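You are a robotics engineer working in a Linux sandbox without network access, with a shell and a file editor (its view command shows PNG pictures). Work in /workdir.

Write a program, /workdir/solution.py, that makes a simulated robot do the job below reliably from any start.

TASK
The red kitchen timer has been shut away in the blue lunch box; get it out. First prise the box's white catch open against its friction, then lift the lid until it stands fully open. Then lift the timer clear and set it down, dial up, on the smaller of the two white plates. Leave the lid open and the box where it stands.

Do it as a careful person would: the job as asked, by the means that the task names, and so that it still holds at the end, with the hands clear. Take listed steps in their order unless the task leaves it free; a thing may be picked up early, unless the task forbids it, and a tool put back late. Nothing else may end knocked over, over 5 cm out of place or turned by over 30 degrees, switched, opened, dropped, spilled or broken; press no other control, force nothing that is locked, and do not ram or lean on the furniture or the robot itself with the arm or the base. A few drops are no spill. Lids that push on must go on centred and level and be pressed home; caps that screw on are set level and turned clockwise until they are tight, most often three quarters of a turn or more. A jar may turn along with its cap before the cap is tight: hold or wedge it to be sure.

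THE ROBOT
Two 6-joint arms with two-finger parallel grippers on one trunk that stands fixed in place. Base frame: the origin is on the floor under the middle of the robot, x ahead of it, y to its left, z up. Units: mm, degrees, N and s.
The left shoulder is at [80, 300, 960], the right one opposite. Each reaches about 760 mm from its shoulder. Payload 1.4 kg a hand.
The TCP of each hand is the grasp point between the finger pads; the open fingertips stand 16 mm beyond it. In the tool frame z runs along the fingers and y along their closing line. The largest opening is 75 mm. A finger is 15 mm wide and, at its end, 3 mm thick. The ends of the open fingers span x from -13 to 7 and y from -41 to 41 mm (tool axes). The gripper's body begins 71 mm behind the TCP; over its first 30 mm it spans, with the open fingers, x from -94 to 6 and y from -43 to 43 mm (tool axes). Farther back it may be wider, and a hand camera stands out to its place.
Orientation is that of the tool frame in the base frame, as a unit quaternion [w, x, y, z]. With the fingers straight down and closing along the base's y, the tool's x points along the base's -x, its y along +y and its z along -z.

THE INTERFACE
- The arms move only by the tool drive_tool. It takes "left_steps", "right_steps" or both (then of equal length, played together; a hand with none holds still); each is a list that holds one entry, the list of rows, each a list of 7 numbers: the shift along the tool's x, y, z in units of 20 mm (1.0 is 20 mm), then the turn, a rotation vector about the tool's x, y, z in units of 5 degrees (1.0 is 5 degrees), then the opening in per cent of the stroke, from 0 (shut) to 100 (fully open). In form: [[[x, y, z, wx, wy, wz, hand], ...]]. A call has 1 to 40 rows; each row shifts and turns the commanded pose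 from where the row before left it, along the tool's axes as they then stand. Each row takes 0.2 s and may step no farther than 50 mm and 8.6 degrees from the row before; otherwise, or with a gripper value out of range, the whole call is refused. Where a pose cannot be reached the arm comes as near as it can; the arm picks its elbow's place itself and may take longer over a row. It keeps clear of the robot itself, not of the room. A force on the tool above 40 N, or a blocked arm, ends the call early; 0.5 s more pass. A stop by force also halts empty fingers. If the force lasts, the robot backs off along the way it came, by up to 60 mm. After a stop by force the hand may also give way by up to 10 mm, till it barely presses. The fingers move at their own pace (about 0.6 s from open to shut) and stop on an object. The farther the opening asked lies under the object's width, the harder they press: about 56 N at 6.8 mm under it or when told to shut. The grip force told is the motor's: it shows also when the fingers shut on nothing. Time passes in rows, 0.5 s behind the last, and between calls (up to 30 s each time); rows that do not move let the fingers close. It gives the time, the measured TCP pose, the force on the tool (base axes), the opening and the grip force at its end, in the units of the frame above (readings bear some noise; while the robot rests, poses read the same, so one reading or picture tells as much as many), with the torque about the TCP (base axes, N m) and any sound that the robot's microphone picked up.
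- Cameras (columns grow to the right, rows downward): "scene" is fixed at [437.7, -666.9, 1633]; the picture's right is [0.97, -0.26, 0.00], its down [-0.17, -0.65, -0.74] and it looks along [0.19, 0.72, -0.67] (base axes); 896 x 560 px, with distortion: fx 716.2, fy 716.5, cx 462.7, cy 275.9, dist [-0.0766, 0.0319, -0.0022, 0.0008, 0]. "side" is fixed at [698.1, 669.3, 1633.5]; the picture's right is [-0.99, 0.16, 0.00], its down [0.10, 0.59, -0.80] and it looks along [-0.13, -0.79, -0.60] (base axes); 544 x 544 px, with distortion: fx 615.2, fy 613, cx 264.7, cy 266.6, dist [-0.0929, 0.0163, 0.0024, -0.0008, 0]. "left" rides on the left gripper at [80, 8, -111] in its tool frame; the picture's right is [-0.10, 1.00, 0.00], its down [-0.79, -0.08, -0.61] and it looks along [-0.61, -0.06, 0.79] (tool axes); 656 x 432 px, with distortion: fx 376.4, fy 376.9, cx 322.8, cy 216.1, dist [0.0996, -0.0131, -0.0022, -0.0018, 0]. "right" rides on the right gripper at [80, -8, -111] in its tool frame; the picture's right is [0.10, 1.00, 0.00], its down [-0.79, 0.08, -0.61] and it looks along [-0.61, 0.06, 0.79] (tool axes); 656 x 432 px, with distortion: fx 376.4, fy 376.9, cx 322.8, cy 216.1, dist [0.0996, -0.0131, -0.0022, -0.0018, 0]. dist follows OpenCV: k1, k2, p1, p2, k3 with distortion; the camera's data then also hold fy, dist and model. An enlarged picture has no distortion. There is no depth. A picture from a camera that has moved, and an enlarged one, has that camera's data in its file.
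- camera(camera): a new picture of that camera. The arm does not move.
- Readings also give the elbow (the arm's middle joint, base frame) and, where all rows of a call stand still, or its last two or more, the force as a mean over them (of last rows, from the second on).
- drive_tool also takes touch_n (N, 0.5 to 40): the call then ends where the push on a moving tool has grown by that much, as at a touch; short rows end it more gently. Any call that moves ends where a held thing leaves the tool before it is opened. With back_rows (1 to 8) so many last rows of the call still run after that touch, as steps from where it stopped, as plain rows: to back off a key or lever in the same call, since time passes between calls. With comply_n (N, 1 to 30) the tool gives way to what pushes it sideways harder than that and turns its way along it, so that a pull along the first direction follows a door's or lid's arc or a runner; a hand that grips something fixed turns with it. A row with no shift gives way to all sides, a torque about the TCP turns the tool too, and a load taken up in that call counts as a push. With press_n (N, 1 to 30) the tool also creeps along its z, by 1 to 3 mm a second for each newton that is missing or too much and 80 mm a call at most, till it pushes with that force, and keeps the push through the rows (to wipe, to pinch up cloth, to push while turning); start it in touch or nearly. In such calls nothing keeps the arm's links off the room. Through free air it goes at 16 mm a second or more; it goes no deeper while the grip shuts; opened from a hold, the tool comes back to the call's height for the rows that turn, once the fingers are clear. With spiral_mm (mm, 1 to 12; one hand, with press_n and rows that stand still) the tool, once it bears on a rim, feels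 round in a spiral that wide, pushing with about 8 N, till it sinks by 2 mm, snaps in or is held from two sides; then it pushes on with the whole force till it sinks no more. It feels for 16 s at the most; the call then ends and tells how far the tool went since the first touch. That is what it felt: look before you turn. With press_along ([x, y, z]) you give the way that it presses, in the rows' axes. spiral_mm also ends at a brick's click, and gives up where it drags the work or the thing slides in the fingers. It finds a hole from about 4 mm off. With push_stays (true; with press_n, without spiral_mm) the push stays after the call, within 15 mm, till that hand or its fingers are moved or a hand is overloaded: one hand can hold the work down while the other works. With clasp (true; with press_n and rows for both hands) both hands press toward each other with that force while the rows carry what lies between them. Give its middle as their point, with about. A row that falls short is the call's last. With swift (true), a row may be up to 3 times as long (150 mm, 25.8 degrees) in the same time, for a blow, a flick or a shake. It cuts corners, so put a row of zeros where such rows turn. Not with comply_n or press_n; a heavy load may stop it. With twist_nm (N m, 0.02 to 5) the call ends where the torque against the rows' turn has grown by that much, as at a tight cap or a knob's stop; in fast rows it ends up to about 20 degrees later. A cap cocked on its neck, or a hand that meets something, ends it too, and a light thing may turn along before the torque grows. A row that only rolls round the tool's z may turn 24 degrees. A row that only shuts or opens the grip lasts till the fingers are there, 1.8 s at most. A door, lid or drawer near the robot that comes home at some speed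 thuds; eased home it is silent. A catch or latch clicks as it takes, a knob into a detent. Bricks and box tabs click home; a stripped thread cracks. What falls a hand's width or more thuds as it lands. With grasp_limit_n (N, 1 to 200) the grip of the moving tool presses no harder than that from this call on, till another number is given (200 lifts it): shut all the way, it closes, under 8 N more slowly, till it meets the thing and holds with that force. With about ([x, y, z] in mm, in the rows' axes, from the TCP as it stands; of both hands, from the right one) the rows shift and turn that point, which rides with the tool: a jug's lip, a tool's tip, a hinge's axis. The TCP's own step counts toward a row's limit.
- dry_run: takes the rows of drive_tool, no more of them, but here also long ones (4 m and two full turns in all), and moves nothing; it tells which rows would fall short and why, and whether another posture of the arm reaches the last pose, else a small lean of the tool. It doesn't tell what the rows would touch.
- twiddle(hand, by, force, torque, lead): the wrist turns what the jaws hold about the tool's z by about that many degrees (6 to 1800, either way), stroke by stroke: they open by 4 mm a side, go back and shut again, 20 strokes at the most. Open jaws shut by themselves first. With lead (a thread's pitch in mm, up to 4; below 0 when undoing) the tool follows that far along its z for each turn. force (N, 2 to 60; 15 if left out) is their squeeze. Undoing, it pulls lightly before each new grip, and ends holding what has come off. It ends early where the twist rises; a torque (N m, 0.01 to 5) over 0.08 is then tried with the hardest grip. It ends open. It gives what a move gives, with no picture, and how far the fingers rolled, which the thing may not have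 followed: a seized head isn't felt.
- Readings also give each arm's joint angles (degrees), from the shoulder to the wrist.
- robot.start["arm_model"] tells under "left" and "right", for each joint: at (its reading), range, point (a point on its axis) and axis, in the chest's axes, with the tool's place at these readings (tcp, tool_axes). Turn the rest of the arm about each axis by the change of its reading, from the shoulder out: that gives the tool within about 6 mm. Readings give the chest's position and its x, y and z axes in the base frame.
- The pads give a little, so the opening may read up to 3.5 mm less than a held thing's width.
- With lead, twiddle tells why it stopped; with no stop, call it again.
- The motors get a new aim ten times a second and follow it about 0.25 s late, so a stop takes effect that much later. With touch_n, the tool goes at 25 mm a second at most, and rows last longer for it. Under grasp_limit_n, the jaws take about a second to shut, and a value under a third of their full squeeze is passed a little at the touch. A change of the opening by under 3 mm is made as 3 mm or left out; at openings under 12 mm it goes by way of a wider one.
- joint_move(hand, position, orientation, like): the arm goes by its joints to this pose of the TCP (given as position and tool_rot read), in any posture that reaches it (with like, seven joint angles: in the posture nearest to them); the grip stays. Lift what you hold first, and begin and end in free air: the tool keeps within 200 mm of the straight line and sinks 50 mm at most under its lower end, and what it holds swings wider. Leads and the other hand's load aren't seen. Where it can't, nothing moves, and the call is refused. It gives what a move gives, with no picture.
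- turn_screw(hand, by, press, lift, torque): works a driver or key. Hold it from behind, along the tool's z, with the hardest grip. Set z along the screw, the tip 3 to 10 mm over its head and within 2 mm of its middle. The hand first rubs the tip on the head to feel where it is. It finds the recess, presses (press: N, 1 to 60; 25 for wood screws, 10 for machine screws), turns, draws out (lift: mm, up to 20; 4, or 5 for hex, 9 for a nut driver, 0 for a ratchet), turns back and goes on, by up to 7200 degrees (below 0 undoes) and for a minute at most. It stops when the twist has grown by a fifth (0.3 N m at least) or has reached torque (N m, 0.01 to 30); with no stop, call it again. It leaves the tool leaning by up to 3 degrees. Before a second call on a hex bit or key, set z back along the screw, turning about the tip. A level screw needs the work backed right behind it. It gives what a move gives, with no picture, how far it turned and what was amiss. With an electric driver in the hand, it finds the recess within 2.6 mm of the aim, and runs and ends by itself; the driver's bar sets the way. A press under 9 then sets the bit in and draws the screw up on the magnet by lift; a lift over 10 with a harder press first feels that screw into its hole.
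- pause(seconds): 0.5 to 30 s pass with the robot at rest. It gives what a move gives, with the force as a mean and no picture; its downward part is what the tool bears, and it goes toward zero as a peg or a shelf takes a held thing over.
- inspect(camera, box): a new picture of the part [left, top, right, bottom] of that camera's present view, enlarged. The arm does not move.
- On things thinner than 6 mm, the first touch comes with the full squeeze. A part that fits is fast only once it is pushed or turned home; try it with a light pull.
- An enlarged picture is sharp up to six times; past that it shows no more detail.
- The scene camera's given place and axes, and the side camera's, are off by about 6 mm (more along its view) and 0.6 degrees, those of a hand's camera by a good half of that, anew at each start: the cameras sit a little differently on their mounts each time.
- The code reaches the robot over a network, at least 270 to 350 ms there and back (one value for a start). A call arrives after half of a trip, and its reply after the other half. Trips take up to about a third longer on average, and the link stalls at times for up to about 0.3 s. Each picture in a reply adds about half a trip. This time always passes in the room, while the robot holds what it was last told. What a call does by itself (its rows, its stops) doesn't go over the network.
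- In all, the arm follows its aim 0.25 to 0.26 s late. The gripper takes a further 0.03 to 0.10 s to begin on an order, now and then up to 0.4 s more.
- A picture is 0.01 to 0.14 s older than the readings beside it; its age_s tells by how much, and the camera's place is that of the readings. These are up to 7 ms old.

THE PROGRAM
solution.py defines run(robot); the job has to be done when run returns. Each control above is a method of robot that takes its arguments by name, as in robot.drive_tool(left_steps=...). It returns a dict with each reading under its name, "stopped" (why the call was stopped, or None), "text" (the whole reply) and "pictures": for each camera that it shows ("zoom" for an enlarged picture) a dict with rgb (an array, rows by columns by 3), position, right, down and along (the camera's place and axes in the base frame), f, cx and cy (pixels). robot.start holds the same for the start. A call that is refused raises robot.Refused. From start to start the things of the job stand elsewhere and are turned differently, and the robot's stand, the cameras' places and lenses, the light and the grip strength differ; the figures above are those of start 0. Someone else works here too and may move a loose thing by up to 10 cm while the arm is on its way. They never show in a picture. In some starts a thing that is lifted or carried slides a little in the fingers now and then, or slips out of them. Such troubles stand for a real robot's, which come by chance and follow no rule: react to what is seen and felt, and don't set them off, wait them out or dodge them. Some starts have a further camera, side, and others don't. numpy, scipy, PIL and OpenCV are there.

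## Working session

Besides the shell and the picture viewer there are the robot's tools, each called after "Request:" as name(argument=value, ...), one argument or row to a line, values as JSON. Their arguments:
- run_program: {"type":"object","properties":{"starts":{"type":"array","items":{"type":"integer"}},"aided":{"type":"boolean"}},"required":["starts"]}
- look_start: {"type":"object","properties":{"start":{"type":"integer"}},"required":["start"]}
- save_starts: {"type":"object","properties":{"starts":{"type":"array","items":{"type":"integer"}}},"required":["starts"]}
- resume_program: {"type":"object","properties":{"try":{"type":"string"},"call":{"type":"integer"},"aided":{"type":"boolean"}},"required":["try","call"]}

Start 0 reads:
time: 0.0
left_position: [396.3, 302.9, 886.6]
left_tool_rot: [-0.002, 0.001, 1.0, 0.004]
left_contact_force: [-0.3, -0.9, 0.7]
left_moment: [0.04, 0.04, -0.01]
left_gripper_width: 75.0
left_gripper_force: 0.1
left_joint angles: [-0.2, 26.6, 0.0, 93.0, 60.5, 90.4, -0.3]
left_elbow: [197.9, 300.9, 1196.1]
right_position: [398.7, -299.8, 885.0]
right_tool_rot: [0.004, -0.002, 1.0, 0.002]
right_contact_force: [0.8, 0.4, 0.7]
right_moment: [0.02, 0.0, 0.02]
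right_gripper_width: 75.0
right_gripper_force: 0.0
right_joint angles: [0.0, 26.7, 0.0, 93.2, 59.7, 89.8, -0.3]
right_elbow: [198.9, -300.1, 1196.0]
chest position: [0.1, 0.1, 959.9]
chest axes: [[1.0, 0.0, 0.0], [0.0, 1.0, 0.0], [0.0, 0.0, 1.0]]
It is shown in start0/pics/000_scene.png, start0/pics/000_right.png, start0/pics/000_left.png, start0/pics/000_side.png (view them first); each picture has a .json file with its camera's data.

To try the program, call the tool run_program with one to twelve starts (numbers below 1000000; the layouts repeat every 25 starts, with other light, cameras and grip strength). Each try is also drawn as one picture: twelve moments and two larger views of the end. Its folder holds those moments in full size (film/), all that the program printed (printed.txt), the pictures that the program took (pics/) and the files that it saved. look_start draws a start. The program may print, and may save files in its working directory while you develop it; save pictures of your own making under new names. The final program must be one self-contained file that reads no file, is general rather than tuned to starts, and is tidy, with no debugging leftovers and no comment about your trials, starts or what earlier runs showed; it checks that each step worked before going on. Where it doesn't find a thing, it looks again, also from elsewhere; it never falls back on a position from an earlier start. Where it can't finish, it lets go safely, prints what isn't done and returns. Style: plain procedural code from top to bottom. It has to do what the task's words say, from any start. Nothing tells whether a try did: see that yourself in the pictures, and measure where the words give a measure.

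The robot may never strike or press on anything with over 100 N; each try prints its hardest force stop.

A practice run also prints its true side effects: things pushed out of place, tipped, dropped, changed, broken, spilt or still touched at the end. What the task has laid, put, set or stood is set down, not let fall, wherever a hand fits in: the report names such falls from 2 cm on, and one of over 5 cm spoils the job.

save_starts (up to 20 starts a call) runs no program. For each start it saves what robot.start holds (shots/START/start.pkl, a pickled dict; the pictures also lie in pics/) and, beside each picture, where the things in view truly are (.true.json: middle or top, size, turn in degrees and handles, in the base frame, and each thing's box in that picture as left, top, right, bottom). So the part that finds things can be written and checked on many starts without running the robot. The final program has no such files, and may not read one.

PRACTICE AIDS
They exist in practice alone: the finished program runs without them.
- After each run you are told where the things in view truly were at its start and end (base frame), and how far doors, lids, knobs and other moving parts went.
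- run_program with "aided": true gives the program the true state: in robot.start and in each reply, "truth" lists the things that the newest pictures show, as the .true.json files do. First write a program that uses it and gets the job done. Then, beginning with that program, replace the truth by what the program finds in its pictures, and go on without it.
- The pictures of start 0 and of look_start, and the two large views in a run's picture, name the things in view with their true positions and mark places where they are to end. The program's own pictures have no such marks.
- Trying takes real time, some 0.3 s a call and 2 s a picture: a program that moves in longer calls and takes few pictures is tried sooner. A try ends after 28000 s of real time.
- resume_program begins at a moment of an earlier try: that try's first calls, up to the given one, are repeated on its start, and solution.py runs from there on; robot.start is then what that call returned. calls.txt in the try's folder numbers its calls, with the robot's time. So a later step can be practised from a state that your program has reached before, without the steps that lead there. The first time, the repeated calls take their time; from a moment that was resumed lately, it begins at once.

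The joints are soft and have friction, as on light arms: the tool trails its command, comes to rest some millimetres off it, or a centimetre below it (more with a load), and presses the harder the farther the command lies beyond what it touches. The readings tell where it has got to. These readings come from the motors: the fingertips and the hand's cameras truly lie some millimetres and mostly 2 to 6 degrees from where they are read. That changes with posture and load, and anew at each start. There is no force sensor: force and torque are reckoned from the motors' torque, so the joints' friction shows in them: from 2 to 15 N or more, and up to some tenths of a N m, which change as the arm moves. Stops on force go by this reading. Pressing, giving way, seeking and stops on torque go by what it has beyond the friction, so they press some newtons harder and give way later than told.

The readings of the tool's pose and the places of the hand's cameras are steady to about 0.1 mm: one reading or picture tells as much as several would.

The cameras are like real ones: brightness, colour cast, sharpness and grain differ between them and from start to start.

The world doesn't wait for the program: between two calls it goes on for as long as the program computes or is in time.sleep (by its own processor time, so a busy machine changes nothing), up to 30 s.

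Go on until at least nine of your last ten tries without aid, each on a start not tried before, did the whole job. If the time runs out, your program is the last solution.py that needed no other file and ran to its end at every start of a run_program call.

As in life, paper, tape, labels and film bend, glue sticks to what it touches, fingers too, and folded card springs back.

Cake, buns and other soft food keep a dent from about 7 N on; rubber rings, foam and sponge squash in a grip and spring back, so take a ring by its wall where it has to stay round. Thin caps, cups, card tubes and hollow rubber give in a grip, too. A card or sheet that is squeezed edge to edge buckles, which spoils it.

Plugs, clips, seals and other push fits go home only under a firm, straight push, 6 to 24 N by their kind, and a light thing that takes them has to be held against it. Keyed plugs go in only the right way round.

```bash
cd /workdir; ls -laR . | head -50; for f in start0/pics/*.json; do echo $f; cat $f; echo; done; nproc; free -g; python3 -c "import cv2, scipy, numpy; print(cv2.__version__, scipy.__version__, numpy.__version__)"; pip list 2>/dev/null
```

```text
.:
total 16
drwxr-xr-x  4 agent agent 4096 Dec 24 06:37 .
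drwxr-xr-x 22 root  root  4096 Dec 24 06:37 ..
drwxr-xr-x  2 agent agent 4096 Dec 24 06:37 pics
drwxr-xr-x  3 agent agent 4096 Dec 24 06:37 start0

./pics:
total 8
drwxr-xr-x 2 agent agent 4096 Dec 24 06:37 .
drwxr-xr-x 4 agent agent 4096 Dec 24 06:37 ..

./start0:
total 12
drwxr-xr-x 3 agent agent 4096 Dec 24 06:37 .
drwxr-xr-x 4 agent agent 4096 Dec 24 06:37 ..
drwxr-xr-x 2 agent agent 4096 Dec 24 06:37 pics

./start0/pics:
total 1808
drwxr-xr-x 2 agent agent   4096 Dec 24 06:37 .
drwxr-xr-x 3 agent agent   4096 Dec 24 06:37 ..
-rw-r--r-- 1 agent agent    276 Jan  1  1970 000_left.json
-rw-r--r-- 1 agent agent 334801 Jan  1  1970 000_left.png
-rw-r--r-- 1 agent agent    276 Jan  1  1970 000_right.json
-rw-r--r-- 1 agent agent 309437 Jan  1  1970 000_right.png
-rw-r--r-- 1 agent agent    273 Jan  1  1970 000_scene.json
-rw-r--r-- 1 agent agent 754822 Jan  1  1970 000_scene.png
-rw-r--r-- 1 agent agent    274 Jan  1  1970 000_side.json
-rw-r--r-- 1 agent agent 419091 Jan  1  1970 000_side.png
start0/pics/000_left.json
{"position": [315.5, 310.4, 997.7], "right": [0.0977, 0.9952, 0.0069], "down": [0.7883, -0.0816, 0.6099], "along": [0.6075, -0.0541, -0.7924], "f": 376.4, "cx": 322.8, "cy": 216.1, "fy": 376.9, "dist": [0.0996, -0.0131, -0.0022, -0.0018, 0], "model": "radial", "age_s": 0.096}
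start0/pics/000_right.json
{"position": [318.1, -308.7, 995.1], "right": [-0.1025, 0.9947, 0.0031], "down": [0.7823, 0.0786, 0.6179], "along": [0.6144, 0.0657, -0.7862], "f": 376.4, "cx": 322.8, "cy": 216.1, "fy": 376.9, "dist": [0.0996, -0.0131, -0.0022, -0.0018, 0], "model": "radial", "age_s": 0.088}
start0/pics/000_scene.json
{"position": [437.7, -666.9, 1633.0], "right": [0.9669, -0.255, 0.0], "down": [-0.171, -0.6483, -0.742], "along": [0.1892, 0.7174, -0.6705], "f": 716.2, "cx": 462.7, "cy": 275.9, "fy": 716.5, "dist": [-0.0766, 0.0319, -0.0022, 0.0008, 0], "model": "radial", "age_s": 0.074}
start0/pics/000_side.json
{"position": [698.1, 669.3, 1633.5], "right": [-0.9864, 0.1645, 0.0], "down": [0.0982, 0.5887, -0.8023], "along": [-0.132, -0.7914, -0.5969], "f": 615.2, "cx": 264.7, "cy": 266.6, "fy": 613.0, "dist": [-0.0929, 0.0163, 0.0024, -0.0008, 0], "model": "radial", "age_s": 0.073}
2
               total        used        free      shared  buff/cache   available
Mem:               3           0           3           0           0           3
Swap:              0           0           0
4.12.0 1.16.1 2.3.5
```

View /workdir/start0/pics/000_scene.png

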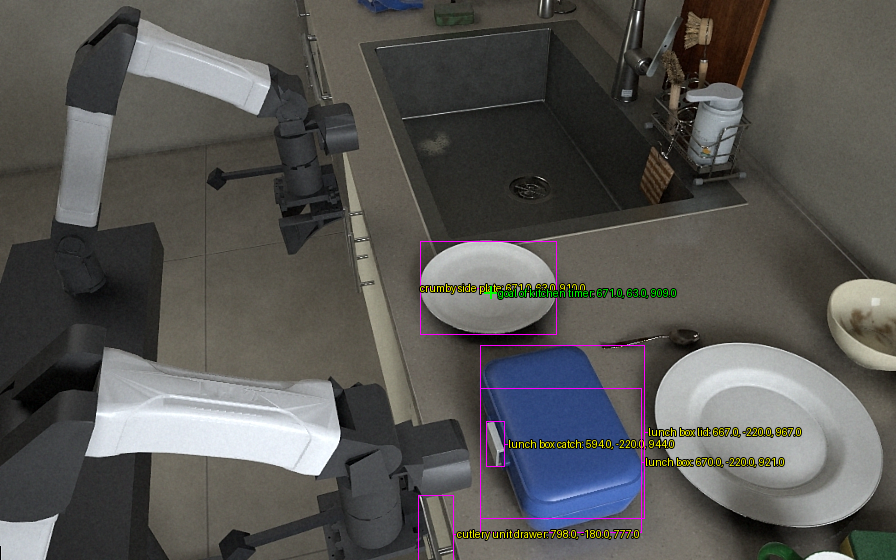

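View /workdir/start0/pics/000_right.png

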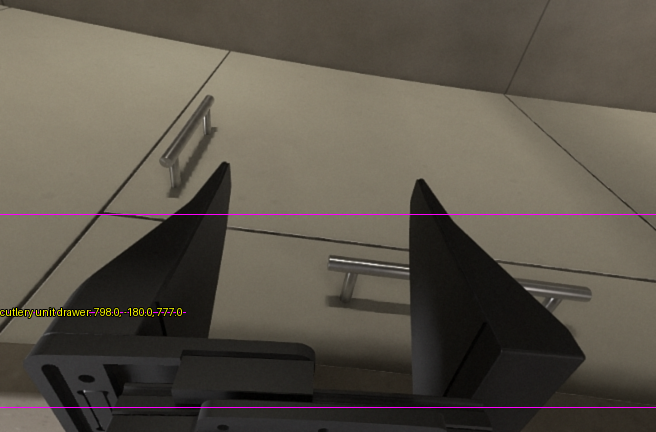

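View /workdir/start0/pics/000_left.png

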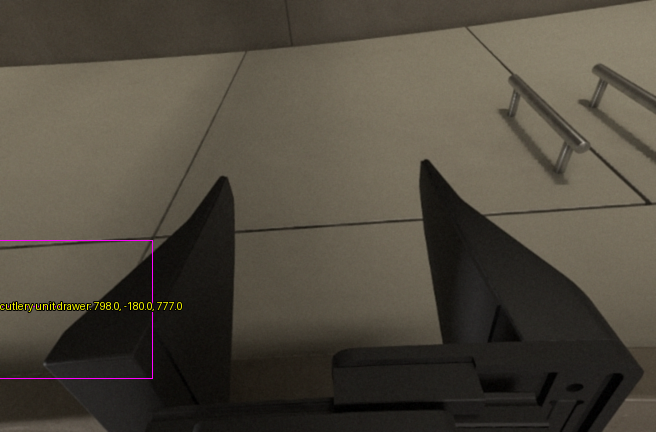

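View /workdir/start0/pics/000_side.png

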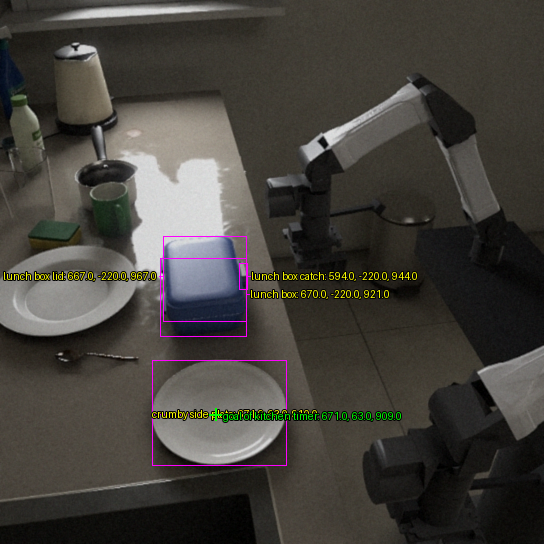

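Request:
save_starts(
  starts=[0,1,2,3,4,5,6,7,8,9,10,11,12,13,14,15,16,17,18,19],
)

```text
shots/0: start.pkl, pics/000_scene.true.json, pics/000_right.true.json, pics/000_left.true.json, pics/000_side.true.json
shots/1: start.pkl, pics/000_scene.true.json, pics/000_right.true.json, pics/000_left.true.json, pics/000_side.true.json
shots/2: start.pkl, pics/000_scene.true.json, pics/000_right.true.json, pics/000_left.true.json, pics/000_side.true.json
shots/3: start.pkl, pics/000_scene.true.json, pics/000_right.true.json, pics/000_left.true.json, pics/000_side.true.json
shots/4: start.pkl, pics/000_scene.true.json, pics/000_right.true.json, pics/000_left.true.json, pics/000_side.true.json
shots/5: start.pkl, pics/000_scene.true.json, pics/000_right.true.json, pics/000_left.true.json, pics/000_side.true.json
shots/6: start.pkl, pics/000_scene.true.json, pics/000_right.true.json, pics/000_left.true.json, pics/000_side.true.json
shots/7: start.pkl, pics/000_scene.true.json, pics/000_right.true.json, pics/000_left.true.json, pics/000_side.true.json
shots/8: start.pkl, pics/000_scene.true.json, pics/000_right.true.json, pics/000_left.true.json, pics/000_side.true.json
shots/9: start.pkl, pics/000_scene.true.json, pics/000_right.true.json, pics/000_left.true.json, pics/000_side.true.json
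shots/10: start.pkl, pics/000_scene.true.json, pics/000_right.true.json, pics/000_left.true.json, pics/000_side.true.json
shots/11: start.pkl, pics/000_scene.true.json, pics/000_right.true.json, pics/000_left.true.json, pics/000_side.true.json
shots/12: start.pkl, pics/000_scene.true.json, pics/000_right.true.json, pics/000_left.true.json, pics/000_side.true.json
shots/13: start.pkl, pics/000_scene.true.json, pics/000_right.true.json, pics/000_left.true.json, pics/000_side.true.json
shots/14: start.pkl, pics/000_scene.true.json, pics/000_right.true.json, pics/000_left.true.json, pics/000_side.true.json
shots/15: start.pkl, pics/000_scene.true.json, pics/000_right.true.json, pics/000_left.true.json, pics/000_side.true.json
shots/16: start.pkl, pics/000_scene.true.json, pics/000_right.true.json, pics/000_left.true.json, pics/000_side.true.json
shots/17: start.pkl, pics/000_scene.true.json, pics/000_right.true.json, pics/000_left.true.json, pics/000_side.true.json
shots/18: start.pkl, pics/000_scene.true.json, pics/000_right.true.json, pics/000_left.true.json, pics/000_side.true.json
shots/19: start.pkl, pics/000_scene.true.json, pics/000_right.true.json, pics/000_left.true.json, pics/000_side.true.json
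```

```bash
cd /workdir; ls shots/0 shots/0/pics; cat shots/0/pics/000_scene.true.json; echo; python3 -c "
import pickle, numpy as np
s=pickle.load(open('shots/0/start.pkl','rb'))
for k,v in s.items():
    if k=='pictures':
        for c,p in v.items():
            print(c,{a:(b if a!='rgb' else b.shape) for a,b in p.items()})
    else: print(k,v)
"
```

```text
shots/0:
pics
start.pkl

shots/0/pics:
000_left.json
000_left.png
000_left.true.json
000_right.json
000_right.png
000_right.true.json
000_scene.json
000_scene.png
000_scene.true.json
000_side.json
000_side.png
000_side.true.json
{"time_s": 0.0, "things": [{"name": "lunch box catch", "centre": [594.0, -220.0, 944.0], "handles": [[592.0, -220.0, 956.0]], "moves": "turns", "axis": [0.0, -1.0, 0.0], "pivot": [598.0, -220.0, 930.0], "now": 0.0, "shut_open": [0.0, 70.0], "box": [486, 421, 504, 466]}, {"name": "lunch box lid", "centre": [667.0, -220.0, 967.0], "handles": [[598.0, -220.0, 950.0]], "moves": "turns", "axis": [0.0, 1.0, 0.0], "pivot": [741.0, -220.0, 944.0], "now": -0.0, "shut_open": [0.0, 105.0], "box": [480, 345, 644, 518]}, {"name": "crumby side plate", "centre": [671.0, 63.0, 910.0], "size": [200.0, 197.0, 20.0], "yaw": 171.0, "tilt": 0, "foot_top_z": [900.0, 920.0], "box": [420, 241, 556, 334]}, {"name": "lunch box", "centre": [670.0, -220.0, 921.0], "size": [210.0, 138.0, 43.0], "yaw": -90.0, "tilt": 0, "foot_top_z": [900.0, 943.0], "box": [480, 388, 641, 532]}, {"name": "cutlery unit drawer", "centre": [798.0, -180.0, 777.0], "handles": [[512.0, -180.0, 796.0]], "moves": "slides", "axis": [-1.0, 0.0, 0.0], "now": 0.0, "shut_open": [0.0, 565.0], "box": [418, 495, 453, 570]}]}
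stopped None
text time: 0.0
left_position: [396.3, 302.9, 886.6]
left_tool_rot: [-0.002, 0.001, 1.0, 0.004]
left_contact_force: [-0.3, -0.9, 0.7]
left_moment: [0.04, 0.04, -0.01]
left_gripper_width: 75.0
left_gripper_force: 0.1
left_joint angles: [-0.2, 26.6, 0.0, 93.0, 60.5, 90.4, -0.3]
left_elbow: [197.9, 300.9, 1196.1]
right_position: [398.7, -299.8, 885.0]
right_tool_rot: [0.004, -0.002, 1.0, 0.002]
right_contact_force: [0.8, 0.4, 0.7]
right_moment: [0.02, 0.0, 0.02]
right_gripper_width: 75.0
right_gripper_force: 0.0
right_joint angles: [0.0, 26.7, 0.0, 93.2, 59.7, 89.8, -0.3]
right_elbow: [198.9, -300.1, 1196.0]
chest position: [0.1, 0.1, 959.9]
chest axes: [[1.0, 0.0, 0.0], [0.0, 1.0, 0.0], [0.0, 0.0, 1.0]]
time 0.0
left_position [396.3, 302.9, 886.6]
left_tool_rot [-0.002, 0.001, 1.0, 0.004]
left_contact_force [-0.3, -0.9, 0.7]
left_moment [0.04, 0.04, -0.01]
left_gripper_width 75.0
left_gripper_force 0.1
left_joint angles [-0.2, 26.6, 0.0, 93.0, 60.5, 90.4, -0.3]
left_elbow [197.9, 300.9, 1196.1]
right_position [398.7, -299.8, 885.0]
right_tool_rot [0.004, -0.002, 1.0, 0.002]
right_contact_force [0.8, 0.4, 0.7]
right_moment [0.02, 0.0, 0.02]
right_gripper_width 75.0
right_gripper_force 0.0
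right_joint angles [0.0, 26.7, 0.0, 93.2, 59.7, 89.8, -0.3]
right_elbow [198.9, -300.1, 1196.0]
chest position [0.1, 0.1, 959.9]
chest axes [[1.0, 0.0, 0.0], [0.0, 1.0, 0.0], [0.0, 0.0, 1.0]]
scene {'position': array([ 437.7, -666.9, 1633. ]), 'right': array([ 0.9669, -0.255 ,  0.    ]), 'down': array([-0.171 , -0.6483, -0.742 ]), 'along': array([ 0.1892,  0.7174, -0.6705]), 'f': 716.2, 'cx': 462.7, 'cy': 275.9, 'fy': 716.5, 'dist': array([-0.0766,  0.0319, -0.0022,  0.0008,  0.    ]), 'model': 'radial', 'age_s': 0.074, 'rgb': (560, 896, 3)}
right {'position': array([ 318.1, -308.7,  995.1]), 'right': array([-0.1025,  0.9947,  0.0031]), 'down': array([0.7823, 0.0786, 0.6179]), 'along': array([ 0.6144,  0.0657, -0.7862]), 'f': 376.4, 'cx': 322.8, 'cy': 216.1, 'fy': 376.9, 'dist': array([ 0.0996, -0.0131, -0.0022, -0.0018,  0.    ]), 'model': 'radial', 'age_s': 0.088, 'rgb': (432, 656, 3)}
left {'position': array([315.5, 310.4, 997.7]), 'right': array([0.0977, 0.9952, 0.0069]), 'down': array([ 0.7883, -0.0816,  0.6099]), 'along': array([ 0.6075, -0.0541, -0.7924]), 'f': 376.4, 'cx': 322.8, 'cy': 216.1, 'fy': 376.9, 'dist': array([ 0.0996, -0.0131, -0.0022, -0.0018,  0.    ]), 'model': 'radial', 'age_s': 0.096, 'rgb': (432, 656, 3)}
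side {'position': array([ 698.1,  669.3, 1633.5]), 'right': array([-0.9864,  0.1645,  0.    ]), 'down': array([ 0.0982,  0.5887, -0.8023]), 'along': array([-0.132 , -0.7914, -0.5969]), 'f': 615.2, 'cx': 264.7, 'cy': 266.6, 'fy': 613.0, 'dist': array([-0.0929,  0.0163,  0.0024, -0.0008,  0.    ]), 'model': 'radial', 'age_s': 0.073, 'rgb': (544, 544, 3)}
arm_model {'left': {'at': [-0.25, 26.64, 0.0, 93.03, 60.48, 90.43, -0.3], 'range': [[-148.0, 173.0], [-88.0, 118.0], [0.0, 0.0], [2.0, 175.0], [-88.0, 88.0], [2.0, 178.0], [-118.0, 118.0]], 'point': [[60.0, 300.0, -40.9], [80.0, 300.1, 0.0], [80.0, 300.1, 0.0], [198.4, 300.6, 236.0], [440.9, 301.6, 166.8], [480.2, 301.8, 92.7], [440.7, 301.9, 57.5]], 'axis': [[0.0, 0.0, -1.0], [-0.0043, 1.0, 0.0], [0.0, 0.0, 0.0], [-0.0043, 1.0, 0.0], [-0.0043, 1.0, 0.0], [1.0, 0.0043, -0.0027], [0.0027, -0.0074, 1.0]], 'slides': [False, False, False, False, False, False, False], 'tcp': [396.3, 302.9, -73.4], 'tool_axes': [[-1.0, 0.0009, 0.0027], [0.0009, 1.0, 0.0074], [-0.0027, 0.0074, -1.0]]}, 'right': {'at': [-0.04, 26.72, 0.0, 93.22, 59.69, 89.75, -0.29], 'range': [[-148.0, 173.0], [-88.0, 118.0], [0.0, 0.0], [2.0, 175.0], [-88.0, 88.0], [2.0, 178.0], [-118.0, 118.0]], 'point': [[60.0, -300.0, -40.9], [80.0, -300.0, 0.0], [80.0, -300.0, 0.0], [198.7, -300.1, 235.8], [441.0, -300.3, 165.5], [480.9, -300.3, 91.7], [441.7, -300.1, 56.2]], 'axis': [[0.0, 0.0, 1.0], [0.0008, 1.0, 0.0], [0.0, 0.0, 0.0], [0.0008, 1.0, 0.0], [0.0008, 1.0, 0.0], [-1.0, 0.0008, -0.0063], [0.0063, 0.0043, -1.0]], 'slides': [False, False, False, False, False, False, False], 'tcp': [398.5, -299.8, -75.1], 'tool_axes': [[-1.0, -0.0043, -0.0063], [-0.0043, 1.0, 0.0043], [0.0063, 0.0043, -1.0]]}}
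```

```bash
cd /workdir; python3 -c "
import pickle, numpy as np, cv2
for g in range(4):
    ims=[]
    for i in range(g*6,min(20,g*6+6)):
        s=pickle.load(open(f'shots/{i}/start.pkl','rb'))
        im=s['pictures']['scene']['rgb'][:,:,::-1].copy()
        print(i,im.shape,list(s['pictures']),s['pictures']['scene']['position'], s['chest position'])
        im=cv2.resize(im,(896,560))
        cv2.putText(im,str(i),(10,30),0,1,(0,255,255),2)
        ims.append(im)
    while len(ims)<6: ims.append(np.zeros_like(ims[0]))
    cv2.imwrite(f'/tmp/m{g}.png',np.vstack([np.hstack(ims[k:k+2]) for k in (0,2,4)]))
"
```

```text
0 (560, 896, 3) ['scene', 'right', 'left', 'side'] [ 437.7 -666.9 1633. ] [0.1, 0.1, 959.9]
1 (560, 896, 3) ['scene', 'right', 'left', 'side'] [ 185.2 -447.7 1733.9] [-0.0, 0.1, 960.1]
2 (560, 896, 3) ['scene', 'right', 'left', 'side'] [ 208.3 -433.5 1758.5] [-0.0, -0.1, 960.0]
3 (560, 896, 3) ['scene', 'right', 'left', 'side'] [ 754.9  700.6 1546.1] [0.1, -0.1, 960.0]
4 (560, 896, 3) ['scene', 'right', 'left', 'side'] [ 153.2 -374.9 1767.1] [0.1, 0.0, 960.0]
5 (560, 896, 3) ['scene', 'right', 'left', 'side'] [ 625.9 -606.6 1704.6] [0.3, -0.0, 960.0]
6 (560, 896, 3) ['scene', 'right', 'left', 'side'] [ 120.3 -456.1 1683.4] [-0.0, -0.1, 959.9]
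7 (560, 896, 3) ['scene', 'right', 'left', 'side'] [  32.7 -765.3 1877.2] [-0.0, -0.0, 960.0]
8 (560, 896, 3) ['scene', 'right', 'left', 'side'] [ 166.6 -464.2 1711.6] [-0.0, 0.1, 960.1]
9 (560, 896, 3) ['scene', 'right', 'left', 'side'] [ 499.1 -568.9 1739. ] [0.0, -0.0, 960.0]
10 (560, 896, 3) ['scene', 'right', 'left', 'side'] [ 579.7 -515.4 1789.5] [-0.0, -0.0, 960.0]
11 (560, 896, 3) ['scene', 'right', 'left', 'side'] [ 204.5  470.6 1731.2] [0.2, 0.0, 959.9]
12 (560, 896, 3) ['scene', 'right', 'left', 'side'] [  47.3 -430.6 1658.2] [-0.0, -0.1, 960.1]
13 (560, 896, 3) ['scene', 'right', 'left', 'side'] [ 625.  -602.8 1673.8] [-0.0, -0.1, 959.8]
14 (560, 896, 3) ['scene', 'right', 'left', 'side'] [ 469.4 -613.6 1694.3] [-0.1, 0.1, 959.9]
15 (560, 896, 3) ['scene', 'right', 'left', 'side'] [ 118.9 -354.5 1754.8] [-0.0, 0.0, 960.0]
16 (560, 896, 3) ['scene', 'right', 'left', 'side'] [ 786.6  509.4 1714.4] [-0.1, 0.1, 960.2]
17 (560, 896, 3) ['scene', 'right', 'left', 'side'] [ 697.  -660.5 1587.9] [-0.2, 0.2, 960.1]
18 (560, 896, 3) ['scene', 'right', 'left', 'side'] [ 277.8 -553.8 1692. ] [0.0, 0.1, 959.9]
19 (560, 896, 3) ['scene', 'right', 'left', 'side'] [ 138.6 -664.6 2024.4] [0.2, 0.1, 960.2]
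```

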